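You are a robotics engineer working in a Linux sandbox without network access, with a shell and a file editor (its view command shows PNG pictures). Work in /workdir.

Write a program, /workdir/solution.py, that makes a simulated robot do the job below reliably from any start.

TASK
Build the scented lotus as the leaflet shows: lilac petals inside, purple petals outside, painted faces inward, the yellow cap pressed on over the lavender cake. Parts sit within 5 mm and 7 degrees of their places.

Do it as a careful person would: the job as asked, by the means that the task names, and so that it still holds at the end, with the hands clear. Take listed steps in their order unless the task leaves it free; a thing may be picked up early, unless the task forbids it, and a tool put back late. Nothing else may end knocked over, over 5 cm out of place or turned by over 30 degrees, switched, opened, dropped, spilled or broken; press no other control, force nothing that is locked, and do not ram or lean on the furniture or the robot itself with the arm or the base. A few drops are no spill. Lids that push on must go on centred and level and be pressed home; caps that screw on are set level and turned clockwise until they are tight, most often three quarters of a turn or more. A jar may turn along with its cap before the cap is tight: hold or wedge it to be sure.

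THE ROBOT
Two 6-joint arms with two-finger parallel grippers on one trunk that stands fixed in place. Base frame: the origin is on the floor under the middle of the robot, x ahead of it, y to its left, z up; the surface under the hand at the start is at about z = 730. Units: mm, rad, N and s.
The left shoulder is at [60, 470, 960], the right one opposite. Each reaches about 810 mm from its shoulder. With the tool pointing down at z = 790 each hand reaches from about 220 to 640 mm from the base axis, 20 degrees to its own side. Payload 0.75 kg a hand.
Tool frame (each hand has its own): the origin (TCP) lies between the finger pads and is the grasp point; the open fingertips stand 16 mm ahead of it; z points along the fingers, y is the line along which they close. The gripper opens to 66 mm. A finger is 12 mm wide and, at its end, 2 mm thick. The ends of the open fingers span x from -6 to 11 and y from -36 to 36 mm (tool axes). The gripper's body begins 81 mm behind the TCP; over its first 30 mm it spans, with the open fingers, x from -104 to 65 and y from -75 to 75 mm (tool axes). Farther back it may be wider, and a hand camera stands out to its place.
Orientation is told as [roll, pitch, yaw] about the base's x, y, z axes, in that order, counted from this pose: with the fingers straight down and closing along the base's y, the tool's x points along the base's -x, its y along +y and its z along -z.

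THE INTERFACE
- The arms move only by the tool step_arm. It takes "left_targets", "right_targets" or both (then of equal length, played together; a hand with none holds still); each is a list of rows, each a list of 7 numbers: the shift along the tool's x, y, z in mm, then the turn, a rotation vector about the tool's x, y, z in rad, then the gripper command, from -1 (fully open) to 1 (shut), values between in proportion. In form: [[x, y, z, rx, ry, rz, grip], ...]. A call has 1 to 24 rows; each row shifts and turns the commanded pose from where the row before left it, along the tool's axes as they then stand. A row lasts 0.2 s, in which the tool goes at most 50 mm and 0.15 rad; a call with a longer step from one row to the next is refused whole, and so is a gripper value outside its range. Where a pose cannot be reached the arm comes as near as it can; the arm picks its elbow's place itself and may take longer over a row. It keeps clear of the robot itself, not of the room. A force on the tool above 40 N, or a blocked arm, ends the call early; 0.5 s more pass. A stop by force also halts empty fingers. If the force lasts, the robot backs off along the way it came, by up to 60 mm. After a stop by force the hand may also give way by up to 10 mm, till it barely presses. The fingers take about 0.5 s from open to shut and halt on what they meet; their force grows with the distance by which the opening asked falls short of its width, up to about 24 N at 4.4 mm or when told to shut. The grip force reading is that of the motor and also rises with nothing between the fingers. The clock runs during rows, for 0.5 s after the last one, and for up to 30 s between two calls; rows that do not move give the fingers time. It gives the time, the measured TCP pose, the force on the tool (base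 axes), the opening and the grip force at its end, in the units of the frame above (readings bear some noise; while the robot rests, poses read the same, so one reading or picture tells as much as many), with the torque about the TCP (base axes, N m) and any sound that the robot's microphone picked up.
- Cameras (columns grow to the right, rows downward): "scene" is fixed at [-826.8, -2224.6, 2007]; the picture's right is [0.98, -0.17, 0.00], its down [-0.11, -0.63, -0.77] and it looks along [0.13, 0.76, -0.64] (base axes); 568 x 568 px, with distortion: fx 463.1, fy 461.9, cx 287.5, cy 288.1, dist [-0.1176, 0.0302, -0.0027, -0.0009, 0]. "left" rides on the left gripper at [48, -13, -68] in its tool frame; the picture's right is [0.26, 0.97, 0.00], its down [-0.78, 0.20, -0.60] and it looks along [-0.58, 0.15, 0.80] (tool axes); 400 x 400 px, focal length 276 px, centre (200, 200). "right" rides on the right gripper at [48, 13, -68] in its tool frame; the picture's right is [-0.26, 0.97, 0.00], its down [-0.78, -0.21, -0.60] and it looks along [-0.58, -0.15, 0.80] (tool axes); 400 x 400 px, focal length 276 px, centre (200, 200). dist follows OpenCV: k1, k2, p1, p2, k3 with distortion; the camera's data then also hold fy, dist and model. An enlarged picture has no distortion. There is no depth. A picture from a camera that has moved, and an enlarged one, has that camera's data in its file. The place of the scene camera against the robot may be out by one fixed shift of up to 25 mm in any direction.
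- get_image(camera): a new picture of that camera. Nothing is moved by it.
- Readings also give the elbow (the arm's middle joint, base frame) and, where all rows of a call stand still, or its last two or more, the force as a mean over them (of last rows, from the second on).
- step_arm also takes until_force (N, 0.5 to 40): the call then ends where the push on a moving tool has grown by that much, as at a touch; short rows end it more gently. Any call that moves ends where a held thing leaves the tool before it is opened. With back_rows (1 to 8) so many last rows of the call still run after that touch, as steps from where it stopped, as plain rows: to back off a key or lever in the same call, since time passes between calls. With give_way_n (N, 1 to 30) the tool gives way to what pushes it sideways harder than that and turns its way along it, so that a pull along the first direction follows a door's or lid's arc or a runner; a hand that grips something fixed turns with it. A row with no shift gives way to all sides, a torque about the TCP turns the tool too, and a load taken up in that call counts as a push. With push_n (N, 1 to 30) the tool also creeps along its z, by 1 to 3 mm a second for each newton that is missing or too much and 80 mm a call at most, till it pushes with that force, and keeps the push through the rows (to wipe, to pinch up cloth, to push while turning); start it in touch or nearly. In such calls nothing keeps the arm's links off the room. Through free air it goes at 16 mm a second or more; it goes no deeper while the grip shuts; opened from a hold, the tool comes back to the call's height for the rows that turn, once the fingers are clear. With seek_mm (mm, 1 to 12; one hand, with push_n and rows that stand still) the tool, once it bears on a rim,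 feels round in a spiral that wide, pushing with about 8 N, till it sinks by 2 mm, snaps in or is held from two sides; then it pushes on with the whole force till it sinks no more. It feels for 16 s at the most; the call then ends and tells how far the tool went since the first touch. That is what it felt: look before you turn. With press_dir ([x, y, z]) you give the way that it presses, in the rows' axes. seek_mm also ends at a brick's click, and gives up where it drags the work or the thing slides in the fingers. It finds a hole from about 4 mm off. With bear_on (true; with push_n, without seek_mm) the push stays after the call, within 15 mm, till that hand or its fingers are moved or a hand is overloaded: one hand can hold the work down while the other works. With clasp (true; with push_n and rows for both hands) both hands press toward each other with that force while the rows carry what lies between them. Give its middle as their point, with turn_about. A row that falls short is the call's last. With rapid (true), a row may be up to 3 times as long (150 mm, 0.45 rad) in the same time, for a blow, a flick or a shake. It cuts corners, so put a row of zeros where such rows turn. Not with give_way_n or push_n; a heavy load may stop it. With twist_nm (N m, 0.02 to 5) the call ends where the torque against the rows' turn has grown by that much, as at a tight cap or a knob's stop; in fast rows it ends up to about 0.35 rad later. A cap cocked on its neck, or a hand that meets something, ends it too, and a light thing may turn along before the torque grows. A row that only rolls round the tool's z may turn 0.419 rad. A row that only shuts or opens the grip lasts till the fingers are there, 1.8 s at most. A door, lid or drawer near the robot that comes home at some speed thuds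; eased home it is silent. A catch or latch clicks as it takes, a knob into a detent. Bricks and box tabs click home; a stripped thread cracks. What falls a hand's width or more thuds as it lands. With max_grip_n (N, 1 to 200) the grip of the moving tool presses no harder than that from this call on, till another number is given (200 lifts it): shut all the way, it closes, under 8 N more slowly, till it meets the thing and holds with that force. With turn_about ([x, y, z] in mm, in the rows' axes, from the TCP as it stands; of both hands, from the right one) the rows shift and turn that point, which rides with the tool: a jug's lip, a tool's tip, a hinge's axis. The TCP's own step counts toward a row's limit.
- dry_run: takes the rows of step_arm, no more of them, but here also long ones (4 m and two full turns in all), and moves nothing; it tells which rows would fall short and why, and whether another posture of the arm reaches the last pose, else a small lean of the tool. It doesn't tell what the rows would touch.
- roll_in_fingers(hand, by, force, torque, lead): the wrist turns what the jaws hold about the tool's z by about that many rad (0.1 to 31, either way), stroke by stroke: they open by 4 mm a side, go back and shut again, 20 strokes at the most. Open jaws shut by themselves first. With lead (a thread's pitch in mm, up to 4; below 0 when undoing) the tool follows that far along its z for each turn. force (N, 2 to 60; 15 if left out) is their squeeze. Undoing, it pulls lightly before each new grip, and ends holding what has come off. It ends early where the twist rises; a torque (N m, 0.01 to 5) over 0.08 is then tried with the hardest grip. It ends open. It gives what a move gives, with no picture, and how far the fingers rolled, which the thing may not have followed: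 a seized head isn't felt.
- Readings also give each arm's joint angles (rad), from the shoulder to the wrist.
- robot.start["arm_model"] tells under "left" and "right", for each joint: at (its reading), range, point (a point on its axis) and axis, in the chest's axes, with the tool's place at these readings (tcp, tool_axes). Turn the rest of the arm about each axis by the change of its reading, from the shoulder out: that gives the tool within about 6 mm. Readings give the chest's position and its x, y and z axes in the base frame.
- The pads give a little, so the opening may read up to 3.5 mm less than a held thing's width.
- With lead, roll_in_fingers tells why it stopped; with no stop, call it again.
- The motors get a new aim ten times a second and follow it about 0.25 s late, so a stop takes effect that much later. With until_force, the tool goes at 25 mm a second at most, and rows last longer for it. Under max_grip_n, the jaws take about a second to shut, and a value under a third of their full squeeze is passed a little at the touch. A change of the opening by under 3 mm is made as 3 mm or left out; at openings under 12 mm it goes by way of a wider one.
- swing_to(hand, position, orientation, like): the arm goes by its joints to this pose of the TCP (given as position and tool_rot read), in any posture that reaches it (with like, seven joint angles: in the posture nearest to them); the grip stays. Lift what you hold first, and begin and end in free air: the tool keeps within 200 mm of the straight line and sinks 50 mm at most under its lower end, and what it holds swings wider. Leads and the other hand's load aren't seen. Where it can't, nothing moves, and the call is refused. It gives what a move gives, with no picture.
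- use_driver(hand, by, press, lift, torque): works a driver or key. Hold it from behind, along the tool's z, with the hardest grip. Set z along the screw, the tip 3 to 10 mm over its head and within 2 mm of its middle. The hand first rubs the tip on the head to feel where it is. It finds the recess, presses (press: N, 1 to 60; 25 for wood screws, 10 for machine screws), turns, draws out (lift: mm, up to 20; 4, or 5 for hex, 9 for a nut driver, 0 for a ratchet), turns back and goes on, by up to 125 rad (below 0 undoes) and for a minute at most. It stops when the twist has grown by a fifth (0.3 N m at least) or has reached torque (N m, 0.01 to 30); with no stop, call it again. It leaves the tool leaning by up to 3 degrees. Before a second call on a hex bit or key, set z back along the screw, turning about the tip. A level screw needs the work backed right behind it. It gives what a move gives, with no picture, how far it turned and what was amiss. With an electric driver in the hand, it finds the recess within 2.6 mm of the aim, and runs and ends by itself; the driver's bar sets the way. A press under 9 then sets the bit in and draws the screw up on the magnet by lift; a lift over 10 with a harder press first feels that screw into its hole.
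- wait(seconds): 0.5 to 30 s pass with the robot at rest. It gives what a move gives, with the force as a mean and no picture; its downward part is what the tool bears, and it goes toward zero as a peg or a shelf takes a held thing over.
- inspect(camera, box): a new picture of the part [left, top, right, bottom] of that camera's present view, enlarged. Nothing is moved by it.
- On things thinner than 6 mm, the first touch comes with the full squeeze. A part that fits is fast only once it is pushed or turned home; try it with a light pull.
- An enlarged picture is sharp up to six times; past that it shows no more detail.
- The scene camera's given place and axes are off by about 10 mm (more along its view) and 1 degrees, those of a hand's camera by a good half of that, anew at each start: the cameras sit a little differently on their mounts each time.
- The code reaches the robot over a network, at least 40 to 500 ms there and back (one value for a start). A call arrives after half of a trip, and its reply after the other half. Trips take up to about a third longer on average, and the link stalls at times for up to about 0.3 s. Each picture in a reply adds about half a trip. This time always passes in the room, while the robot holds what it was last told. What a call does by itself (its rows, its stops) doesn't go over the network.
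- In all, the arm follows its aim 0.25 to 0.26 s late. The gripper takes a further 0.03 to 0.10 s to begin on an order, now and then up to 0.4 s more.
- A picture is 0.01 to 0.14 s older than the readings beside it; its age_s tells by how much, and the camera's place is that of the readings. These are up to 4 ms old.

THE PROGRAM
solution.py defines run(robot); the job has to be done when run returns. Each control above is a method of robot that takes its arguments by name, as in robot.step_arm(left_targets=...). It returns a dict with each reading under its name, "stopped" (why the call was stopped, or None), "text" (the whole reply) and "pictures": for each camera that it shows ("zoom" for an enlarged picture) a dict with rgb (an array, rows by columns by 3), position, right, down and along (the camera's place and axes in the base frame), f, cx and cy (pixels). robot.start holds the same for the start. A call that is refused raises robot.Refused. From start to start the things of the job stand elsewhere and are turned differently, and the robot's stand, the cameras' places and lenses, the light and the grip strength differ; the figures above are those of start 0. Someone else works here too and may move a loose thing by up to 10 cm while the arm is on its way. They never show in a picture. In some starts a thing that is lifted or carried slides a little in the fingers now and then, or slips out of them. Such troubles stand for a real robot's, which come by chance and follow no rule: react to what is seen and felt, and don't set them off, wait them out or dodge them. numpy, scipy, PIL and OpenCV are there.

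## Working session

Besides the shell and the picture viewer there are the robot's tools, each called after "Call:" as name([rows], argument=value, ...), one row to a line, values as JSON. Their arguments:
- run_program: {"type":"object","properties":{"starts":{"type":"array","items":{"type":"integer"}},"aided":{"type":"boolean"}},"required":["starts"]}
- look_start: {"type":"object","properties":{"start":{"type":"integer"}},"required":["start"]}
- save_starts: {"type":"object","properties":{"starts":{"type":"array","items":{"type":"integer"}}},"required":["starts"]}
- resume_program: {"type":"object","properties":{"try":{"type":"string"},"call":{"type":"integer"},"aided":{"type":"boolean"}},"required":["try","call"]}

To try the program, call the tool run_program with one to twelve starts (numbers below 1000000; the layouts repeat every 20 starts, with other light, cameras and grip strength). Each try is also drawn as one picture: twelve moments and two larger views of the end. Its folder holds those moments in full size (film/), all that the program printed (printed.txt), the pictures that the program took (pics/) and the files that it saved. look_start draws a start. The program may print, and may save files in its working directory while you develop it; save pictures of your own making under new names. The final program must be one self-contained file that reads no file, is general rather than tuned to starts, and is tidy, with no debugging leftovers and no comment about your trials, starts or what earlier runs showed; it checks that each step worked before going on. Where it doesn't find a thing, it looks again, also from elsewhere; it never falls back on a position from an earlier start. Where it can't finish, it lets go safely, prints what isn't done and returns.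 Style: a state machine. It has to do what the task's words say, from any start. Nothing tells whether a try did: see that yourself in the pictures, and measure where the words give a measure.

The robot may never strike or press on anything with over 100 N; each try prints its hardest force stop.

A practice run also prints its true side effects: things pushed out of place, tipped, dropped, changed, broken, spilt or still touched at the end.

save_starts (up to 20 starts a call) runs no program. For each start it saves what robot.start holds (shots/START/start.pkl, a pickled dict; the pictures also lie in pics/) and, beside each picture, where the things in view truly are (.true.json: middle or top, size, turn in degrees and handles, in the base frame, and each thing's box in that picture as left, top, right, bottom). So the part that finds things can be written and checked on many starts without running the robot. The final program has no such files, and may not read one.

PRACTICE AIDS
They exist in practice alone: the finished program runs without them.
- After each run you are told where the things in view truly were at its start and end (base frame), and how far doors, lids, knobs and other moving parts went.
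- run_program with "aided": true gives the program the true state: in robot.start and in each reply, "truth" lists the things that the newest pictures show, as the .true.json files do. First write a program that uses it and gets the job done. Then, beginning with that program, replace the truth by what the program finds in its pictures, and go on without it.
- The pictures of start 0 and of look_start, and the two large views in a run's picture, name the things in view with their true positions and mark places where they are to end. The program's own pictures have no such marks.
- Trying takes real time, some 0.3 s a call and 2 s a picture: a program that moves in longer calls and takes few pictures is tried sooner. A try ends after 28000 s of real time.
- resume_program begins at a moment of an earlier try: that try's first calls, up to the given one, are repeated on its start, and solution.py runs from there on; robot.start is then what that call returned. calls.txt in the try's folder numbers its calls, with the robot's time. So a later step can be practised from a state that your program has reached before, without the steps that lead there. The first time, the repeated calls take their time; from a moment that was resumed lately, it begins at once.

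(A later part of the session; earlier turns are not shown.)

```bash
cd /workdir; cat src/a_geo.py src/b_vis.py
```

```text
from dataclasses import dataclass
from itertools import product

import cv2
import numpy as np
from scipy.spatial.transform import Rotation

# ---------------------------------------------------------------- geometry

X, Y, Z = np.eye(3)
rad = np.radians


def unit(v):
    return v / (np.linalg.norm(v, axis=-1, keepdims=True) + 1e-12)


def wrap(angle, period=2 * np.pi):
    return (angle + period / 2) % period - period / 2


def heading(v):
    return np.arctan2(v[1], v[0])


def direction(azimuth, elevation=0.0):
    flat = np.cos(elevation)
    return np.array([flat * np.cos(azimuth), flat * np.sin(azimuth), np.sin(elevation)])


def rotation(vector):
    return cv2.Rodrigues(np.asarray(vector, float))[0]


def rotation_vector(R):
    return Rotation.from_matrix(R).as_rotvec()


def frame(R=np.eye(3), p=(0, 0, 0)):
    T = np.eye(4)
    T[:3, :3], T[:3, 3] = R, p
    return T


def shift(x, y, z):
    return frame(p=(x, y, z))


def turn(axis, angle):
    return frame(rotation(axis * angle))


def inverse(T):
    return frame(T[:3, :3].T, -T[:3, :3].T @ T[:3, 3])


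def apply(T, points):
    return points @ T[:3, :3].T + T[:3, 3]


def gap(A, B):
    """Shift and turn (outer axes) that take pose A to pose B."""
    return np.r_[B[:3, 3] - A[:3, 3], rotation_vector(B[:3, :3] @ A[:3, :3].T)]


def nudge(T, step):
    return frame(rotation(step[3:]) @ T[:3, :3], T[:3, 3] + step[:3])


def lifted(T, height):
    return shift(0, 0, height) @ T


def about(pivot, vector):
    """A turn by this rotation vector about a point."""
    R = rotation(vector)
    return frame(R, pivot - R @ pivot)


def swing(a, b):
    """The shortest rotation vector that takes direction a to direction b."""
    normal = np.cross(a, b)
    return unit(normal) * np.arctan2(np.linalg.norm(normal), a @ b)


def skew(v):
    return np.array([[0, -v[2], v[1]], [v[2], 0, -v[0]], [-v[1], v[0], 0]])


def nearest_rotation(columns):
    u, _, v = np.linalg.svd(np.array(columns, float).T)
    return u @ v


# -------------------------------------------------------------- kinematics

HANDS = ("left", "right")
SIDE = {"left": -1, "right": 1}
SHOULDER = {"left": np.array([60, 470, 960.0]), "right": np.array([60, -470, 960.0])}
UPPER_ARM, UPPER_BEND, FOREARM, HAND_LENGTH = 305.85, 0.196, 300.0, 199.7
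JOINT_MIN = np.array([-2.95, -1.7, 0.36, -2.4, 0.22, -2.98])
JOINT_MAX = np.array([2.95, 1.17, 2.9, 2.4, 2.12, 2.98])
STIFFNESS = np.array([140, 260, 260, 100, 200, 50]) * 1000.0
DOWN = turn(Y, np.pi)
MOUNT = {
    "left": frame(nearest_rotation([[.26, .97, 0], [-.78, .2, -.6], [-.58, .15, .8]]), [48, -13, -68]),
    "right": frame(nearest_rotation([[-.26, .97, 0], [-.78, -.21, -.6], [-.58, -.15, .8]]), [48, 13, -68]),
}


def chain(hand, q):
    """Tool pose, joint axes and a point on each axis."""
    s = SIDE[hand]
    waist = rotation(Z * s * q[0])
    fore = waist @ rotation(Y * (q[1] + q[2]))
    rolled = fore @ rotation(Z * s * q[3])
    pitched = rolled @ rotation(Y * q[4])
    elbow = SHOULDER[hand] + UPPER_ARM * direction(s * q[0], np.pi / 2 - q[1] - UPPER_BEND)
    wrist = elbow + FOREARM * fore[:, 2]
    tool = frame(pitched @ rotation(Z * s * q[5]), wrist + HAND_LENGTH * pitched[:, 2])
    axes = np.array([s * Z, waist[:, 1], waist[:, 1], s * fore[:, 2], rolled[:, 1], s * pitched[:, 2]])
    return tool, axes, np.array([SHOULDER[hand], SHOULDER[hand], elbow, wrist, wrist, wrist])


def forward(hand, q):
    return chain(hand, q)[0]


def jacobian(hand, q, point):
    _, axes, origins = chain(hand, q)
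    return np.vstack([np.cross(axes, point - origins).T, axes.T])


def backward(hand, T):
    """Joint angles for a tool pose, elbow up and wrist pitched down; None if it is too far."""
    s = SIDE[hand]
    wrist = T[:3, 3] - HAND_LENGTH * T[:3, 2] - SHOULDER[hand]
    c = (wrist @ wrist - UPPER_ARM ** 2 - FOREARM ** 2) / (2 * UPPER_ARM * FOREARM)
    if abs(c) > 1:
        return None
    bend, azimuth = np.arccos(c), heading(wrist)
    lean = np.arctan2(np.hypot(*wrist[:2]), wrist[2]) - np.arctan2(FOREARM * np.sin(bend), UPPER_ARM + FOREARM * c)
    M = (rotation(Z * azimuth) @ rotation(Y * (lean + bend))).T @ T[:3, :3]
    return np.array([s * azimuth, lean - UPPER_BEND, bend + UPPER_BEND, s * heading(M[:, 2]),
                     np.arccos(np.clip(M[2, 2], -1, 1)), s * np.arctan2(M[2, 1], -M[2, 0])])


def hand_moment(hand, q):
    """Per joint: the lever of the hand's weight, in hand lengths."""
    tool, axes, _ = chain(hand, q)
    return axes @ np.cross(tool[:3, 2], -Z)


# ------------------------------------------------------------------ vision

class View:
    """A picture with the estimated pose of its camera and a mask of the hand's own fingers."""

    def __init__(self, picture, pose, tone=None):
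        self.rgb = picture["rgb"].astype(np.float32)
        self.pose, self.tone = pose, tone
        self.f = picture["f"]
        self.centre = np.array([picture["cx"], picture["cy"]]) - 0.5
        r, g, b = np.moveaxis(self.rgb, 2, 0)
        channels = np.dstack([0.3 * r + 0.5 * g + 0.2 * b, 0.7 * (g - 0.5 * (r + b)), 0.4 * (r - b)])
        self.channels = cv2.GaussianBlur(channels, (0, 0), 0.8)
        self.free = np.ones(r.shape, np.uint8)

    @property
    def eye(self):
        return self.pose[:3, 3]

    def project(self, points):
        local = (points - self.eye) @ self.pose[:3, :3]
        return local[..., :2] / np.maximum(local[..., 2:], 1.0) * self.f + self.centre

    def rays(self, pixels):
        flat = (pixels - self.centre) / self.f
        return unit(np.concatenate([flat, np.ones_like(flat[..., :1])], -1) @ self.pose[:3, :3].T)

    def hit_level(self, pixels, height):
        rays = self.rays(pixels)
        return self.eye + rays * (height - self.eye[2]) / np.minimum(rays[..., 2:], -1e-3)

    def cover(self, corners, margin=3):
        """Marks the convex body with these corners as hiding what lies behind it."""
        hull = cv2.convexHull(np.clip(self.project(corners), -2e4, 2e4).astype(np.int32))
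        cv2.fillConvexPoly(self.free, hull, 0)
        cv2.polylines(self.free, [hull], True, 0, 2 * margin)

    def shows(self, points):
        return sample(self.free.astype(np.float32), self.project(points), cv2.BORDER_CONSTANT) > 0.99


def sample(image, pixels, border=cv2.BORDER_REPLICATE):
    flat = np.clip(pixels, -1e4, 1e4).astype(np.float32).reshape(-1, 2)
    count = len(flat)
    grid = np.resize(flat, (count // 1024 + 1, 1024, 2))
    values = cv2.remap(image, grid, None, cv2.INTER_LINEAR, borderMode=border)
    return values.reshape(-1, *image.shape[2:])[:count].reshape(pixels.shape[:-1] + image.shape[2:])


# A model's edges are rows of: point, tangent, the direction of the brighter side (or zeros),
# the normals of the two faces that meet there, and the kind of edge.
RIDGE, CREASE, SUNKEN = 0, 1, 2
NONE = np.zeros(3)


def segment(a, b, count, normals=(NONE, NONE), kind=RIDGE, bright=NONE, trim=0.8):
    length = np.linalg.norm(b - a)
    along = (b - a) / length
    points = a + np.outer(trim + (np.arange(count) + 0.5) / count * (length - 2 * trim), along)
    return np.hstack([points, np.tile(np.r_[along, bright, normals[0], normals[1], kind], (count, 1))])


def circle(radius, height, first, second, kind=RIDGE, bright=(0, 0), count=48):
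    """An edge round the z axis; its normals are given as (outward, upward)."""
    out = np.array([direction(a) for a in (np.arange(count) + 0.5) * 2 * np.pi / count])
    parts = [r * out + z * Z for r, z in ((radius, height), bright, first, second)]
    return np.hstack([parts[0], np.cross(Z, out), *parts[1:], np.full((count, 1), kind)])


def moved(T, edges):
    vectors = (edges[:, :15].reshape(-1, 5, 3) @ T[:3, :3].T).reshape(-1, 15)
    vectors[:, :3] += T[:3, 3]
    return np.hstack([vectors, edges[:, 15:]])


def facing(edges, eye):
    sight = unit(eye - edges[:, :3])
    first, second = (edges[:, 9:12] * sight).sum(1), (edges[:, 12:15] * sight).sum(1)
    return edges[np.where(edges[:, 15] == CREASE, np.minimum(first, second), np.maximum(first, second)) > 0.06]


def behind_box(points, eye, pose, low, high, skip=0.3):
    """Which points the box hides from the eye."""
    back = inverse(pose)
    start = apply(back, points)
    way = apply(back, eye) - start
    length = np.linalg.norm(way, axis=1)
    way = way / length[:, None] + 1e-9
    a, b = (low - start) / way, (high - start) / way
    enter, leave = np.minimum(a, b).max(1), np.maximum(a, b).min(1)
    return (enter < leave) & (leave > skip) & (enter < length)


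def behind_cylinder(points, eye, radius, low, high):
    """Which points a cylinder round the z axis hides from the eye."""
    way = eye - points
    limits = np.clip((np.array([low, high]) - points[:, 2:]) / (way[:, 2:] + 1e-9), 0, 1)
    nearest = np.clip(-(points * way)[:, :2].sum(1) / ((way[:, :2] ** 2).sum(1) + 1e-9), limits.min(1), limits.max(1))
    return (np.linalg.norm((points + nearest[:, None] * way)[:, :2], axis=1) < radius) & (np.ptp(limits, axis=1) > 0)


def image_normals(view, edges):
    """Pixels of the edge points, their tangents and normals, and which way along the normal is brighter."""
    pixels = view.project(edges[:, :3])
    tangents = (view.project(edges[:, :3] + 0.3 * edges[:, 3:6]) - pixels) / 0.3
    normals = unit(tangents)[:, ::-1] * [-1, 1]
    side = ((view.project(edges[:, :3] + 0.3 * edges[:, 6:9]) - pixels) * normals).sum(1)
    return pixels, tangents, normals, np.sign(side.round(6))


def search_edges(view, edges, reach):
    """For each edge point the five strongest steps in the picture along its normal: offsets and strengths."""
    pixels, tangents, normals, side = image_normals(view, edges)
    stride = unit(tangents) * np.clip(0.5 * np.linalg.norm(tangents, axis=1, keepdims=True), 0.7, 3)
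    across = np.arange(-reach - 2, reach + 3)[None, :, None] * normals[:, None]
    profile = sum(sample(view.channels, (pixels + k * stride)[:, None] + across) for k in (-1.5, -0.5, 0.5, 1.5)) / 4
    slope = (profile[:, 2:] - profile[:, :-2]) / 2
    strength = np.linalg.norm(slope, axis=2) * np.where(side[:, None] * slope[..., 0] < 0, 0.4, 1)
    before, here, after = strength[:, :-2], strength[:, 1:-1], strength[:, 2:]
    peak = (here > before) & (here >= after)
    offsets = np.arange(-reach, reach + 1) + peak * 0.5 * (before - after) / np.minimum(before - 2 * here + after, -1e-6)
    best = np.argsort(-here * peak, 1)[:, :5]
    return normals, np.take_along_axis(offsets, best, 1), np.take_along_axis(here * peak, best, 1)


class Fit:
    """The pose at which a model's edges lie on those of the pictures, coarse to fine.

    'info' is the inverse covariance that the pictures give, 'match' the share of edge points found."""

    def __init__(self, views, model, guess, spread, scales, hidden=None, contrast=2.0):
        self.pose, self.info, self.match, self.count = guess, np.zeros((6, 6)), 0.0, 0
        prior = np.linalg.inv(spread) if np.ndim(spread) == 2 else np.diag(np.asarray(spread, float) ** -2)
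        for scale in scales:
            groups = [self._gather(view, model, scale, hidden) for view in views]
            groups = [g for g in groups if g]
            if not groups:
                self.match = 0.0
                return
            step, pull = np.zeros(6), prior @ gap(self.pose, guess)
            for _ in range(5):
                self.info, push, found = np.zeros((6, 6)), pull.copy(), []
                for rows, offsets, strengths, sigma in groups:
                    trust = strengths ** 2 / (strengths ** 2 + contrast ** 2)
                    votes = trust * np.exp(-0.5 * ((offsets - (rows @ step)[:, None]) / sigma) ** 2)
                    total = votes.sum(1)
                    weight = total / (total + 0.15) * np.sqrt(trust.max(1))
                    self.info += rows.T @ (rows * weight[:, None]) / (4 * sigma ** 2)
                    push += rows.T @ (weight * (votes * offsets).sum(1) / (total + 1e-12)) / (4 * sigma ** 2)
                    found.append(weight)
                step = np.linalg.solve(self.info + prior, push)
            self.pose = nudge(self.pose, step)
            self.match, self.count = np.concatenate(found).mean(), sum(map(len, found))

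    def _gather(self, view, model, scale, hidden):
        edges = moved(self.pose, model.edges(apply(inverse(self.pose), view.eye)))
        usable = view.shows(edges[:, :3]) & (np.linalg.norm(np.cross(edges[:, 3:6], unit(edges[:, :3] - view.eye)), axis=1) > 0.15)
        if hidden:
            usable &= ~hidden(edges[:, :3], view.eye)
        edges = edges[usable]
        if len(edges) < 8:
            return None
        local = apply(inverse(view.pose), edges[:, :3])
        sigma = max(scale * view.f / np.median(local[:, 2]), 0.7)
        normals, offsets, strengths = search_edges(view, edges, int(2.5 * sigma + 2))
        slide = np.c_[normals, -(normals * local[:, :2]).sum(1) / local[:, 2]] * view.f / local[:, 2:] @ view.pose[:3, :3].T
        return np.c_[slide, np.cross(edges[:, :3] - self.pose[:3, 3], slide)], offsets, strengths, sigma
```

```bash
cd /workdir; cat src/c_parts.py src/d_rig.py
```

```text
# ------------------------------------------------- shapes of hand and parts

OUT, IN, UP = (1, 0), (-1, 0), (0, 1)


class Fingers:
    """The fingers at a given opening, in the tool frame."""

    def __init__(self, opening):
        self.opening = opening

    def corners(self, side, back):
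        """The cross-section of one finger so far behind its tip."""
        return np.array([[x, side * (self.opening / 2 + y), 16 - back]
                         for x in (-1.52 - 0.35 * back, 8.37 + 0.19 * back) for y in (0.093 * back, 1.56 + 0.45 * back)])

    def edges(self, eye):
        rows = []
        for side in (1, -1):
            tip, root = self.corners(side, 0), self.corners(side, 34)
            rows += [segment(tip[3], root[3], 20, bright=side * Y + Z), segment(tip[0], root[0], 16, bright=-side * Y),
                     segment(tip[0], tip[2], 6, bright=Z), segment(tip[2], tip[3], 2, bright=Z, trim=0.4)]
        return np.vstack(rows)

    def boxes(self, hand):
        """Boxes that enclose fingers, rail, body, bracket, camera and wrist: low and high corners."""
        y = MOUNT[hand][1, 3]
        boxes = [([-32, -75, -102], [25, 75, -76]), ([-40, -38, -175], [35, 38, -95]),
                 ([-111, -24, -140], [-35, 24, -90]), ([30, y - 15, -100], [66, y + 15, -56]),
                 ([-35, -42, -232], [35, 42, -175])]
        for side in (1, -1):
            for near, far in ((0, 4), (4, 9), (9, 15), (15, 22), (22, 32), (32, 45), (45, 60), (60, 92)):
                corners = np.vstack([self.corners(side, near), self.corners(side, min(far, 64))])
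                bulge = 10 * X * (far > 50)
                boxes.append((np.r_[corners.min(0)[:2], 16 - far] - bulge / 2, corners.max(0) + bulge))
        return np.array(boxes, float)


class Base:
    """The lotus base: origin in the middle of its underside, x towards an inner socket."""

    RADIUS, FLOOR, RING_TOP = 92.0, 24.7, 34.6
    HALF_SOCKET = np.array([5.87, 14.89])

    def __init__(self):
        self.sockets = [turn(Z, rad(36 * k)) @ (shift(76.95, 0, 46.42) @ turn(Y, rad(32)) if k % 2 else
                                                shift(41.81, 0, 49.0) @ turn(Y, rad(12))) for k in range(10)]
        bevel, mouth = (0.7, 0.7), (-0.8, 0.6)
        self.all_edges = np.vstack([moved(s, self._socket_edges(s)) for s in self.sockets] + [
            circle(25.28, self.RING_TOP, UP, OUT, bright=IN), circle(23.27, self.RING_TOP, UP, mouth, bright=OUT),
            circle(21.29, self.RING_TOP - 2.14, mouth, mouth, bright=OUT), circle(25.54, self.FLOOR, OUT, UP, CREASE, OUT),
            circle(self.RADIUS, 4.5, OUT, OUT, count=140), circle(self.RADIUS, 19.34, OUT, bevel, count=140),
            circle(88.18, self.FLOOR, UP, bevel, count=140)])
        block = np.array([[x, y, z] for x in (-6, 6) for y in (-15, -5, 5, 15) for z in (0, -10, -20)])
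        self.socket_points = [apply(s, block) for s in self.sockets]
        self.disc_points = np.vstack([circle(r, z, UP, UP, count=int(r * 0.6))[:, :3] for r, z in (
            (92, 8), (90, 22), (78, self.FLOOR), (66, self.FLOOR), (54, self.FLOOR), (24, self.RING_TOP))])

    def _socket_edges(self, socket):
        def down_to_floor(point):
            return point - Z * (apply(socket, point)[2] - self.FLOOR) / socket[2, 2]

        rows = []
        for out in (X, -X, Y, -Y):
            along, count = np.cross(Z, out), 8 if out[0] else 3
            chamfer = 0.47 * Z - 0.88 * out

            def side(half, z):
                return [np.r_[((out + k * along)[:2] * half), z] for k in (-1, 1)]

            wall = side(self.HALF_SOCKET, -4)
            feet = [down_to_floor(p) for p in wall]
            rows += [segment(*side([5.52, 14.44], 0), count, (Z, out), bright=-out, trim=1.8),
                     segment(*side([3.79, 12.81], 0), count, (Z, chamfer), bright=out),
                     segment(*side([2.31, 11.25], -2.05), count, (chamfer, chamfer), SUNKEN, out),
                     segment(*feet, count, (out, socket[2, :3]), CREASE)]
            if out[0]:
                rows += [segment(wall[0], feet[0], 7, (out, -along)), segment(wall[1], feet[1], 7, (out, along))]
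        return np.vstack(rows)

    def hides(self, points, eye, skip=0.3):
        half = self.HALF_SOCKET - 0.3
        return np.any([behind_box(points, eye, s, np.r_[-half, -45], np.r_[half, -0.3], skip) for s in self.sockets], 0)

    def covers(self, points, eye):
        return self.hides(points, eye, 0.0) | behind_cylinder(points, eye, 25.3, 0, self.RING_TOP)

    def edges(self, eye):
        edges = facing(self.all_edges, eye)
        return edges[~self.hides(edges[:, :3], eye, np.where(edges[:, 15] == SUNKEN, 6.0, 0.3))]


class Petal:
    """A flat petal: origin at the end of its foot, z along it, the painted face towards -x."""

    FOOT, HALF_THICK = 24.0, 2.0

    def __init__(self, name, length, half_widths):
        self.name, self.length = name, length
        self.heights = np.r_[0, 1.2, np.linspace(self.FOOT, length, len(half_widths))]
        self.widths = np.r_[9.8, 11, half_widths]
        side = np.c_[0 * self.widths, self.widths, self.heights]
        ring = np.vstack([side, side[::-1] * [1, -1, 1], side[:1]])
        rows = []
        for a, b in zip(ring, ring[1:]):
            out, size = unit(np.cross(b - a, X)), np.linalg.norm(b - a)
            if size > 3:
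                count = int(size / (1.2 if max(a[2], b[2]) <= self.FOOT else 3))
                rows += [segment(a + face, b + face, count, (unit(face), out), trim=0.3) for face in (2 * X, -2 * X)]
        rows += [segment(p - 2 * X, p + 2 * X, 6, (Y * np.sign(p[1]), -Z), trim=0.5) for p in ring[[1, -3]]]
        self.all_edges = np.vstack(rows)
        self.points = np.array([[0, k * self.half_width(z), z] for z in np.linspace(0, length, 16) for k in (-1, -0.5, 0, 0.5, 1)])

    def half_width(self, z):
        return np.interp(z, self.heights, self.widths, -9, -9)

    def hides(self, points, eye, margin=0.0):
        way = eye - points
        across = np.where(np.abs(way[:, :1]) < 1e-6, 1e-6, way[:, :1])
        limits = np.clip((np.array([-1, 1]) * (self.HALF_THICK + margin) - points[:, :1]) / across, 0, 1)
        probes = points + np.linspace(limits[:, :1], limits[:, 1:], 9) * way
        return (np.abs(probes[..., 1]) < self.half_width(probes[..., 2]) + margin).any(0) & (np.ptp(limits, axis=1) > 0)

    def covers(self, points, eye):
        return self.hides(points, eye, 1.0)

    def edges(self, eye):
        sight = unit(eye - self.all_edges[:, :3])
        edges = self.all_edges[np.maximum((self.all_edges[:, 9:12] * sight).sum(1), (self.all_edges[:, 12:15] * sight).sum(1)) > 0.01]
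        return edges[~self.hides(edges[:, :3], eye, -0.25)]


class Round:
    """An upright round part: origin in the middle of its underside. The wall is given as (radius, height)."""

    def __init__(self, name, wall, rims):
        self.name, self.rims = name, np.vstack(rims)
        wall = np.array(wall, float)
        self.radius, self.length = wall.max(0)
        normals = unit(np.gradient(wall, axis=0))[:, ::-1] * [1, -1]
        out = circle(1, 0, NONE[:2], NONE[:2], count=48)[:, :3]
        self.skin = np.concatenate([m[:, :1, None] * out + m[:, 1:, None] * Z for m in (wall, normals)], 2)
        self.points = self.skin[np.linspace(0, len(wall) - 1, 3).astype(int), ::4, :3].reshape(-1, 3)

    def covers(self, points, eye):
        return behind_cylinder(points, eye, self.radius + 0.7, -0.7, self.length + 0.7)

    def edges(self, eye):
        front = (self.skin[..., 3:] * (eye - self.skin[..., :3])).sum(2, keepdims=True)
        field = np.concatenate([self.skin, front], 2)
        contour = []
        for a, b in ((field, np.roll(field, 1, 1)), (field[1:], field[:-1])):
            crossing = a[..., 6] * b[..., 6] < 0
            a, b = a[crossing], b[crossing]
            contour.append(a + (b - a) * a[:, 6:] / (a[:, 6:] - b[:, 6:]))
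        contour = np.vstack(contour)
        tangents = unit(np.cross(contour[:, 3:6], eye - contour[:, :3]))
        return np.vstack([facing(self.rims, eye), np.c_[contour[:, :3], tangents, np.zeros((len(contour), 10))]])


def straight_wall(radius, top):
    return [(radius, z) for z in np.arange(1, top, 1.5)] + [(radius, top)]


BASE = Base()
CUP = Round("scent cup", straight_wall(21, 19.5) + [(20, 21), (20, 24.5), (19.3, 26)], [
    circle(17.05, 26, UP, UP, bright=OUT, count=60), circle(19.3, 26, UP, OUT, bright=IN, count=60),
    circle(21, 19.8, UP, OUT, bright=IN, count=60), circle(21, 0.8, OUT, OUT)])
CAKE = Round("lavender cake", straight_wall(15, 28) + [(13.6, 30)], [
    circle(13.6, 30, UP, UP), circle(15, 28, OUT, OUT), circle(15, 1.8, OUT, OUT, count=60)])
CAP = Round("yellow cap", straight_wall(23.5, 17) + [(23.5 * np.cos(a) ** 1.1, 18 + 12 * np.sin(a) ** 1.1) for a in np.linspace(0, 1.45, 14)], [
    circle(23.5, 0.5, OUT, OUT, count=80), circle(23.5, 18, OUT, OUT, bright=UP, count=60)])
LILAC = Petal("lilac petal", 134.0, [11, 13, 15.4, 17.5, 19.6, 20.4, 20.7, 19.9, 18.2, 15.5, 11.3, 6.8, 0.8])
PURPLE = Petal("purple petal", 164.0, [11, 15.6, 20, 23, 24.8, 26.1, 26.1, 24.9, 22.4, 18.8, 14, 8.5, 0.8])



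HOLDER_FLOOR = 4.0
# ------------------------------------------------------------- calibration

class Rig:
    """Estimates how the arms and cameras truly stand, from sightings of the fingers and the base.

    Per hand: six joint offsets, the sag of four joints under weight, and the camera's place on its mount."""

    SPREAD = np.r_[[0.03] * 6, [0.008] * 4, 5, 4, 6, [0.008] * 3]
    JOINT_NOISE = 0.0011

    def __init__(self, level):
        self.state = {hand: np.zeros(16) for hand in HANDS}
        self.level = self.first_level = level
        self.mounts = {}
        self.places = []
        self.sightings = []

    @staticmethod
    def _bends(hand, q):
        moment = hand_moment(hand, q)
        sag = np.diag([0, np.sin(q[1] + UPPER_BEND), np.sin(q[1] + q[2]), moment[3], moment[4], 0])
        return np.hstack([np.eye(6), sag[:, 1:5]])

    def true_joints(self, hand, q):
        return q + self._bends(hand, q) @ self.state[hand][:10]

    def read_joints(self, hand, true):
        q = 2 * true - self.true_joints(hand, true)
        return q + true - self.true_joints(hand, q)

    def tool(self, hand, q):
        return forward(hand, self.true_joints(hand, q))

    def mount(self, hand):
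        return nudge(MOUNT[hand], self.state[hand][10:])

    def base(self, index=-1):
        x, y, yaw = self.places[index]
        return shift(x, y, self.level) @ turn(Z, yaw)

    def add_mount(self, hand, mount, info):
        self.mounts[hand] = mount, info
        self.solve()

    def new_place(self, pose):
        self.places.append(np.r_[pose[:2, 3], heading(pose[:, 0])])

    def add_sighting(self, hand, q, base_in_camera, covariance):
        self.sightings.append((hand, q, len(self.places) - 1, base_in_camera, covariance))
        self.solve()

    def sighting_terms(self, hand, q, place, base_in_camera, covariance):
        """Misfit of one sighting, its change with the hand's 16 numbers, and its covariance."""
        true = self.true_joints(hand, q)
        tool = forward(hand, true)
        camera = tool @ self.mount(hand)
        seen = camera @ base_in_camera
        by_joint = jacobian(hand, true, seen[:3, 3])
        R = tool[:3, :3]
        by_mount = np.block([[R, -skew(seen[:3, 3] - camera[:3, 3]) @ R], [np.zeros((3, 3)), R]])
        return (gap(self.base(place), seen), np.hstack([by_joint @ self._bends(hand, q), by_mount]),
                covariance + self.JOINT_NOISE ** 2 * by_joint @ by_joint.T)

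    def solve(self):
        size = 33 + 3 * len(self.places)
        columns = {"left": np.arange(16), "right": np.arange(16, 32)}
        for _ in range(2):
            prior = np.r_[self.SPREAD, self.SPREAD, 2.0, [1e3] * (size - 33)] ** -2.0
            now = np.r_[self.state["left"], self.state["right"], self.level - self.first_level, np.zeros(size - 33)]
            info, push = np.diag(prior), -prior * now
            for hand, (mount, weight) in self.mounts.items():
                cells = columns[hand][10:]
                info[np.ix_(cells, cells)] += weight
                push[cells] += weight @ gap(self.mount(hand), mount)
            for sighting in self.sightings:
                misfit, rows, covariance = self.sighting_terms(*sighting)
                first = 33 + 3 * sighting[2]
                cells = np.r_[columns[sighting[0]], 32, first:first + 3]
                rows = np.hstack([rows, -np.eye(6)[:, [2, 0, 1, 5]]])
                weight = np.linalg.inv(covariance)
                weight = weight / (1 + misfit @ weight @ misfit / 60 * (sighting is not self.sightings[-1]))
                info[np.ix_(cells, cells)] += rows.T @ weight @ rows
                push[cells] -= rows.T @ weight @ misfit
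            step = np.linalg.solve(info, push)
            for hand in HANDS:
                self.state[hand] = self.state[hand] + step[columns[hand]]
            self.level += step[32]
            self.places = [place + step[33 + 3 * i:36 + 3 * i] for i, place in enumerate(self.places)]
```

```bash
cd /workdir; cat src/e_arm.py src/f_cell.py
```

```text
# ------------------------------------------------------------------ motion

class Setback(Exception):
    """A step did not work; the state machine decides what to do about it."""


class Lost(Setback):
    """A thing is not where it was thought to be."""


def box_distances(points, boxes):
    outside = np.maximum(np.maximum(boxes[:, 0] - points[:, None], points[:, None] - boxes[:, 1]), 0)
    return np.sqrt((outside ** 2).sum(2))


def box_corners(boxes):
    picks = np.array([[i, j, k] for i in (0, 1) for j in (0, 1) for k in (0, 1)])
    return boxes[:, picks, np.arange(3)]


class Arm:
    """One arm, moved in calibrated coordinates, with its friction and droop led by the command."""

    def __init__(self, cell, hand):
        self.cell, self.hand = cell, hand
        self.command = self.q
        self.grip = -1.0
        self.trim = np.zeros((2, 6))
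        self.strain = np.zeros(6)
        self.load = None
        self.tone = np.full(3, 130.0)

    @property
    def other(self):
        return self.cell.arms[HANDS[self.hand == "left"]]

    @property
    def q(self):
        return np.array(self.cell.reading[self.hand + "_joint angles"])[[0, 1, 3, 4, 5, 6]]

    @property
    def opening(self):
        return self.cell.reading[self.hand + "_grip_width"]

    @property
    def pose(self):
        return self.cell.rig.tool(self.hand, self.q)

    @property
    def camera(self):
        return self.pose @ self.cell.rig.mount(self.hand)

    def joints_for(self, pose):
        true = backward(self.hand, pose)
        if true is None:
            return None
        q = self.cell.rig.read_joints(self.hand, true)
        return q if (q > JOINT_MIN).all() and (q < JOINT_MAX).all() else None

    def joints_near(self, pose, pivot):
        """Joint angles for the pose, leaned towards the shoulder about the pivot as little as the reach demands."""
        axis = unit(np.cross(Z, SHOULDER[self.hand] - pivot))
        for angle in rad(np.arange(0, 30, 0.25)):
            q = self.joints_for(about(pivot, axis * angle) @ pose)
            if q is not None and q[2] > 0.45:
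                return q
        return None

    # ----- room

    def outline(self, q):
        """Points on the hand, the forearm and what the hand holds."""
        tool, _, origins = chain(self.hand, self.cell.rig.true_joints(self.hand, q))
        corners = box_corners(Fingers(self.opening).boxes(self.hand))
        points = np.vstack([corners.reshape(-1, 3), corners.mean(1)] + ([] if self.load is None else [self.load]))
        forearm = np.linspace(origins[2], origins[3], 8)[:, None] + 30 * np.vstack([np.eye(3), -np.eye(3)])
        return np.vstack([apply(tool, points), forearm.reshape(-1, 3)])

    def room(self, ignore=(), opening=None, alone=False):
        """A function that tells how much free room the arm has at given joint angles."""
        points = self.cell.obstacles(ignore)
        neighbour = self.other.outline(self.other.q)[:0 if alone else None]
        slack = np.r_[np.zeros(len(points)), np.full(len(neighbour), 25.0)]
        points = np.vstack([points, neighbour])
        boxes = Fingers(self.opening if opening is None else opening).boxes(self.hand)
        corners = box_corners(boxes).reshape(-1, 3)
        carried = np.zeros((0, 3)) if self.load is None else self.load

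        def at(q):
            tool, _, origins = chain(self.hand, self.cell.rig.true_joints(self.hand, q))
            local = apply(inverse(tool), points)
            near = np.linalg.norm(local + 60 * Z, axis=1) < 250
            gaps = [60.0, apply(tool, np.vstack([corners, carried]))[:, 2].min() - self.cell.rig.level - self.cell.unseen + 6]
            if near.any():
                gaps.append((box_distances(local[near], boxes).min(1) - slack[near]).min())
                if len(carried):
                    gaps.append((np.linalg.norm(local[near, None] - carried, axis=2).min(1) - slack[near]).min() - 4)
            link = origins[3] - origins[2]
            share = np.clip((points - origins[2]) @ link / (link @ link), 0, 1)
            gaps.append((np.linalg.norm(points - origins[2] - share[:, None] * link, axis=1) - slack).min(initial=99) - 35)
            return min(gaps)
        return at

    # ----- rows

    def _lead(self, q):
        """How far the command must lead each joint for it to move down (first row) or up."""
        lever, upper = hand_moment(self.hand, q), np.sin(q[1] + UPPER_BEND)
        down = np.array([-2.7, -26.5 - 27 * upper, -16, -6, -4.3, -3.5]) + lever * [0, -5, 2.4, -6, -7.2, 0]
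        up = np.array([2.9, 2.5 - 9 * upper, -0.5, 6, 4.5, 4]) + lever * [0, -2.5, 4, -4, -4, 0]
        return np.array([down, up]) / 1000 + self.trim

    def send(self, commands, **options):
        """Plays commanded joint angles, one a row."""
        poses = [forward(self.hand, q) for q in [self.command, *commands]]
        rows = [[*map(float, gap(np.eye(4), inverse(a) @ b)), self.grip] for a, b in zip(poses, poses[1:])]
        for first in range(0, len(rows), 24):
            reply = self.cell.call("step_arm", **{self.hand + "_targets": rows[first:first + 24]}, **options)
            if reply["stopped"] or any("out of reach" in key for key in reply):
                self.anchor()
                raise Setback(f"the {self.hand} arm was stopped: {reply['stopped'] or 'out of reach'}")
        self.command = commands[-1]

    def anchor(self):
        """Makes the commanded pose known by setting it to where the arm stands."""
        self.command, self.strain = self.q + self._lead(self.q).mean(0), np.zeros(6)
        pose = forward(self.hand, self.command)
        angles = Rotation.from_matrix((pose @ DOWN)[:3, :3]).as_euler("xyz")
        self.cell.call("swing_to", hand=self.hand, position=pose[:3, 3].tolist(), orientation=angles.tolist(),
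                       like=np.insert(self.command, 2, 0).tolist())

    def follow(self, path, learn=False, force=NONE, point=NONE):
        """Moves through these joint angles, and ends with a point that rides with the tool pushing with a force."""
        path = [self.q, *path]
        strain = jacobian(self.hand, path[-1], apply(forward(self.hand, path[-1]), point))[:3].T @ force / STIFFNESS
        lead, sense, commands = self.command - self.strain - path[0], np.zeros(6), []
        for i, (a, b) in enumerate(zip(path, path[1:])):
            ahead = path[min(i + 4, len(path) - 1)] - path[max(0, min(i, len(path) - 5))]
            sense = np.where(np.abs(ahead) > 0.0007, np.sign(ahead), sense)
            down, up = self._lead(b)
            lead = np.where(sense > 0, up, np.where(sense < 0, down, np.clip(lead, down, up)))
            commands += [a + lead, b + lead][i > 0:]
        commands = commands + np.linspace(self.strain, strain, len(commands) + 1)[1:]
        self.strain = strain
        self.send([*commands, commands[-1]])
        if learn:
            self.trim += 0.15 * np.array([sense < 0, sense > 0]) * np.clip(path[-1] - self.q, -0.01, 0.01)

    def between(self, a, b, step=36.0):
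        """Joint angles from a to b, so close that the tool goes at most one step from each to the next."""
        poses = [forward(self.hand, q) for q in np.linspace(a, b, 7)]
        moves = np.array([gap(p, q) for p, q in zip(poses, poses[1:])])
        count = int(6 * max(np.linalg.norm(moves[:, :3], axis=1).max(), 330 * np.linalg.norm(moves[:, 3:], axis=1).max()) / step) + 1
        return list(np.linspace(a, b, count + 1)[1:])

    def line(self, start, goal, step, pivot=None):
        """Joint angles along a straight line between two tool poses; None if part of it is out of reach.

        With a pivot (tool axes) the tool may lean about that point where the line runs out of reach."""
        move = gap(start, goal)
        count = int(max(np.linalg.norm(move[:3]), 250 * np.linalg.norm(move[3:])) / step) + 1
        poses = [nudge(start, move * k / count) for k in range(1, count + 1)]
        path = [self.joints_for(p) if pivot is None else self.joints_near(p, apply(p, pivot)) for p in poses]
        return None if any(q is None for q in path) else path

    def slide(self, goal, step=12.0, pivot=None):
        path = self.line(self.pose, goal, step, pivot)
        if path is None:
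            raise Setback(f"the {self.hand} arm cannot reach along its line")
        self.follow(path)

    def settle(self, goal, point=(0, 0, 0), tolerance=(1.0, 1.0, 1.5), tries=4):
        """Nudges the tool until a point that rides with it is where the goal puts it (tolerance in tool axes)."""
        target = self.joints_for(goal)
        if target is None:
            raise Setback(f"the {self.hand} arm cannot reach its goal")
        for _ in range(tries):
            error = inverse(goal) @ self.pose
            if (np.abs(apply(error, np.array(point)) - point) < tolerance).all() and np.abs(target - self.q).max() < 0.014:
                return
            move = np.where(np.abs(target - self.q) > 0.0012, target - self.q, 0)
            self.follow(self.between(self.q, self.q + move / 2, 8) + self.between(self.q + move / 2, self.q + move, 8), True)

    def route(self, goal, ignore=()):
        """A path to the goal that keeps clear of everything known, rising on the way if it must."""
        room, start = self.room(ignore), self.q
        ends = [(self.cell.rig.tool(self.hand, q), q, room(q) - 2) for q in (start, goal)]

        def clear(q):
            tool = self.cell.rig.tool(self.hand, q)
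            return room(q) >= min(22, *(free + 0.1 * np.linalg.norm(gap(tool, pose) * [1, 1, 1, 150, 150, 150]) for pose, _, free in ends))

        def raised(pose, q):
            straight = [self.joints_near(p, p[:3, 3]) for p in (lifted(pose, 70), pose @ shift(0, 0, -70), lifted(pose, 150))]
            folded = [np.clip(q + np.array([0, -1, -0.2, 0, 1.2, 0]) * a, JOINT_MIN, JOINT_MAX) for a in (0.3, 0.6)]
            return [[]] + [[v] for v in straight + folded if v is not None] + [[v, folded[1]] for v in straight[:2] if v is not None]

        options = [[start, *a, *b[::-1], goal] for a in raised(*ends[0][:2]) for b in raised(*ends[1][:2])]
        options.sort(key=lambda stops: np.abs(np.diff(stops, axis=0)).dot([3, 3, 2, 1, 1, 0.3]).sum())
        checked = {}
        for stops in options:
            for a, b in zip(stops, stops[1:]):
                key = a.tobytes() + b.tobytes()
                if key not in checked:
                    checked[key] = all(clear(q) for q in self.between(a, b, 16))
                if not checked[key]:
                    break
            else:
                return [q for a, b in zip(stops, stops[1:]) for q in self.between(a, b)]
        return None

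    def go(self, goal, ignore=()):
        path = self.route(goal, ignore)
        if path is None:
            raise Setback(f"the {self.hand} arm finds no free way")
        steps = [self.q, *path]
        eased = [0.6 * steps[0] + 0.4 * steps[1], *path[:-1], 0.5 * (steps[-2] + goal), 0.15 * steps[-2] + 0.85 * goal, goal]
        self.follow(eased)

    def set_opening(self, width, **options):
        self.grip = float(np.clip(1 - width / 33.0, -1, 1))
        self.send([self.command] * 3, **options)

    def shut(self, force):
        self.grip = 1.0
        self.send([self.command] * (4 if force > 100 else 9), max_grip_n=force)

    def relax(self):
        """Takes the push off the joints, leaving the tool where it is."""
        start, self.strain = self.command, np.zeros(6)
        self.send(list(np.linspace(start, self.q + self._lead(self.q).mean(0), 4)[1:]))

    # ----- looking

    def view_joints(self, target, azimuth, elevation, distance, room, pixel=(200, 115)):
        """The easiest free posture in which the camera sees the target from the given side."""
        sight = -direction(azimuth, elevation)
        mount = self.cell.rig.mount(self.hand)
        aimed = rotation(swing(mount[:3, :3] @ unit(np.array([pixel[0] - 200, pixel[1] - 200, 276.0])), sight))
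        options = []
        for roll in np.arange(0, 2 * np.pi, 0.2):
            R = rotation(sight * roll) @ aimed
            q = self.joints_for(frame(R, target - sight * distance - R @ mount[:3, 3]))
            if q is not None and q[2] > 0.5 and q[4] > 0.35:
                options.append((0.5 * abs(q[3]) + 0.25 * np.abs(q - self.q).sum() + 2 * R[2, 2], q))
        return next((q for _, q in sorted(options, key=lambda o: o[0]) if room(q) > 25), None)

    def face(self, target, sides):
        """Goes to the first of the sides (azimuth, elevation, distance) that can be had."""
        room = self.room()
        for side in sides:
            q = self.view_joints(target, *side, room)
            if q is not None and self.route(q) is not None:
                self.go(q)
                return True
        return False

    def view(self, picture, q=None, opening=None):
        tool = self.cell.rig.tool(self.hand, self.q if q is None else q)
        view = View(picture, tool @ self.cell.rig.mount(self.hand), self.tone)
        fingers = Fingers(self.opening if opening is None else opening)
        for side in (1, -1):
            view.cover(apply(tool, np.vstack([fingers.corners(side, 0), fingers.corners(side, 62)])), int(1 + view.f / 140))
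        return view

    def look(self):
        return self.view(self.cell.robot.get_image(camera=self.hand)["pictures"][self.hand])

    def zoom(self, points, margin=12):
        """An enlarged view of the points."""
        local = apply(inverse(self.camera), points)
        pixels = np.clip(local[:, :2] / np.maximum(local[:, 2:], 1) * 276 + 200, 0, 400)
        size = int(np.clip(np.ptp(pixels, axis=0).max() + 2 * margin, 67, 400))
        corner = np.clip((pixels.min(0) + pixels.max(0) - size) / 2, 0, 400 - size).astype(int)
        box = [*corner.tolist(), *(corner + size).tolist()]
        return self.view(self.cell.robot.inspect(camera=self.hand, box=box)["pictures"]["zoom"])


# -------------------------------------------------------- the robot's world

TABLE = 730.0


class Part:
    """A part of the kit. Loose, it has a place; built in, a seat on the base; in a hand, neither."""

    def __init__(self, model, place):
        self.model, self.place, self.seat = model, place, None


class Cell:
    """The link to the robot, the calibration and what is known of the things."""

    def __init__(self, robot):
        self.robot, self.reading = robot, robot.start
        self.rig = Rig(TABLE + 9)
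        self.base = None
        self.parts = []
        self.fixtures = []
        self.unseen = 165.0
        self.arms = {hand: Arm(self, hand) for hand in HANDS}

    def call(self, control, **arguments):
        try:
            self.reading = getattr(self.robot, control)(**arguments)
        except self.robot.Refused as refusal:
            raise Setback(f"{control} was refused: {refusal}")
        return self.reading

    def standing(self, ignore=()):
        """The model and pose of each part that is not in a hand."""
        return [(p.model, p.place if p.seat is None else self.base @ p.seat) for p in self.parts
                if p not in ignore and (p.place is not None or p.seat is not None)]

    def built(self):
        return [part for part in self.parts if part.seat is not None]

    def obstacles(self, ignore=()):
        """Points on everything known. Parts, sockets (by number) and the 'disc' can be left out."""
        groups = [np.zeros((0, 3)), *self.fixtures] + [apply(pose, model.points) for model, pose in self.standing(ignore)]
        if self.base is not None:
            pieces = [("disc", BASE.disc_points), *enumerate(BASE.socket_points)]
            groups += [apply(self.base, points) for name, points in pieces if name not in ignore]
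        return np.vstack(groups)

    def screen(self, ignore=(), extra=()):
        """A function that tells which points the parts (and extra bodies) hide from an eye."""
        bodies = [(model, inverse(pose)) for model, pose in [*self.standing(ignore), *extra]]

        def hidden(points, eye):
            covered = np.zeros(len(points), bool)
            for model, back in bodies:
                covered |= model.covers(apply(back, points), apply(back, eye))
            return covered
        return hidden


def calibrate_mount(arm, picture):
    """Finds the camera's true place on the hand from the fingers in its picture."""
    view, fingers = View(picture, MOUNT[arm.hand]), Fingers(arm.opening)
    edges = fingers.edges(None)
    _, _, normals, side = image_normals(view, edges)
    outward = 3 * normals * side[:, None]
    shifts = np.mgrid[-18:19, -12:13, -18:19:2].reshape(3, -1).T
    pixels = view.project(edges[None, ::2, :3] + shifts[:, None])
    shade = cv2.GaussianBlur(np.log(view.channels[..., 0] + 15), (0, 0), 1.0)
    score = np.clip(sample(shade, pixels + outward[::2]) - sample(shade, pixels - outward[::2]), -0.3, 0.5).mean(1)
    fit = Fit([view], fingers, shift(*shifts[score.argmax()]), [6] * 3 + [0.008] * 3, [1, 0.7, 0.5, 0.3, 0.2])
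    if fit.match < 0.6:
        return False
    mount = inverse(fit.pose) @ MOUNT[arm.hand]
    carry = np.block([[np.eye(3), skew(mount[:3, 3])], [np.zeros((3, 3)), np.eye(3)]])
    covariance = np.linalg.inv(fit.info + 1e-6 * np.eye(6)) + np.diag([0.15] * 3 + [0.002] * 3) ** 2
    arm.cell.rig.add_mount(arm.hand, mount, carry.T @ np.linalg.inv(covariance) @ carry)
    return True


def greenness(view):
    r, g, b = np.moveaxis(cv2.GaussianBlur(view.rgb, (0, 0), 1.2), 2, 0) + 4
    return np.clip((g / np.maximum(r, b) - 1.08) / 0.12, 0, 1)


def spot_base(views, level):
    """The middle of a green disc of the base's size, and how well it shows."""
    grid = np.mgrid[100:900:5, -500:500:5].transpose(1, 2, 0)
    points = np.dstack([grid, np.full(grid.shape[:2], level + BASE.FLOOR)])
    votes = sum(view.shows(points) * (2 * sample(greenness(view), view.project(points)) - 1) for view in views)
    radius = 5 * np.hypot(*np.mgrid[-25:26, -25:26])
    kernel = np.where(radius < BASE.RADIUS, 1.0, -0.5 * (radius < 125)) / (radius < BASE.RADIUS).sum()
    score = cv2.filter2D(np.clip(votes, -1, 1), -1, kernel, borderType=cv2.BORDER_CONSTANT)
    score -= cv2.filter2D(np.clip(votes, -1, 0), -1, np.minimum(kernel, 0), borderType=cv2.BORDER_CONSTANT) * 0.7
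    best = np.unravel_index(score.argmax(), score.shape)
    return np.r_[grid[best], level], score[best]


def base_outline(pose):
    return apply(pose, np.vstack([circle(BASE.RADIUS, z, (0, 0), (0, 0), count=12)[:, :3] for z in (0, 45)]))


def about_eye(view, pose, slide, swing):
    """Covariance of a thing's seeming pose when the camera's own place and aim are unsure."""
    carry = np.block([[np.eye(3), -skew(pose[:3, 3] - view.eye)], [np.zeros((3, 3)), np.eye(3)]])
    return carry @ np.diag([slide ** 2] * 3 + [swing ** 2] * 3) @ carry.T


def search_base(view, level, hidden=None):
    """The base's pose in one picture, with nothing known beforehand."""
    centre, score = spot_base([view], level)
    if score < 0.35:
        return None
    spread = about_eye(view, shift(*centre), 15, 0.05) + np.diag([0, 0, 0, 0, 0, 0.01])
    fits = [Fit([view], BASE, shift(*centre) @ turn(Z, rad(a)), spread, [7, 5, 4, 3, 2, 1.5, 1], hidden) for a in range(0, 72, 12)]
    return max(fits, key=lambda fit: fit.match)


def calibrate_on_base(arm, view):
    """Finds the base in the view, measures it on an enlarged picture and hands that to the calibration."""
    rig, fit = arm.cell.rig, None
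    if any(sighting[0] == arm.hand for sighting in rig.sightings):
        fit = Fit([view], BASE, rig.base(), about_eye(view, rig.base(), 10, 0.04), [6, 5, 4, 3, 2, 1.5, 1])
    if fit is None or fit.match < 0.55:
        fit = search_base(view, rig.level)
    if fit is None or fit.match < 0.5:
        return False
    pose = same_way(fit.pose, rig.base()) if rig.places else fit.pose
    close = arm.zoom(base_outline(pose))
    fit = Fit([close], BASE, pose, about_eye(close, pose, 10, 0.04), [1.5, 1, 0.7, 0.5, 0.35])
    log("calib", arm.hand, fit.match, fit.pose[:3, 3])
    if fit.match < 0.5:
        return False
    if not rig.places:
        rig.new_place(fit.pose)
    covariance = np.linalg.inv(fit.info + 1e-6 * np.eye(6)) + np.diag([0.2] * 3 + [0.0015] * 3) ** 2
    rig.add_sighting(arm.hand, arm.q, inverse(close.pose) @ fit.pose, covariance)
    return True
```

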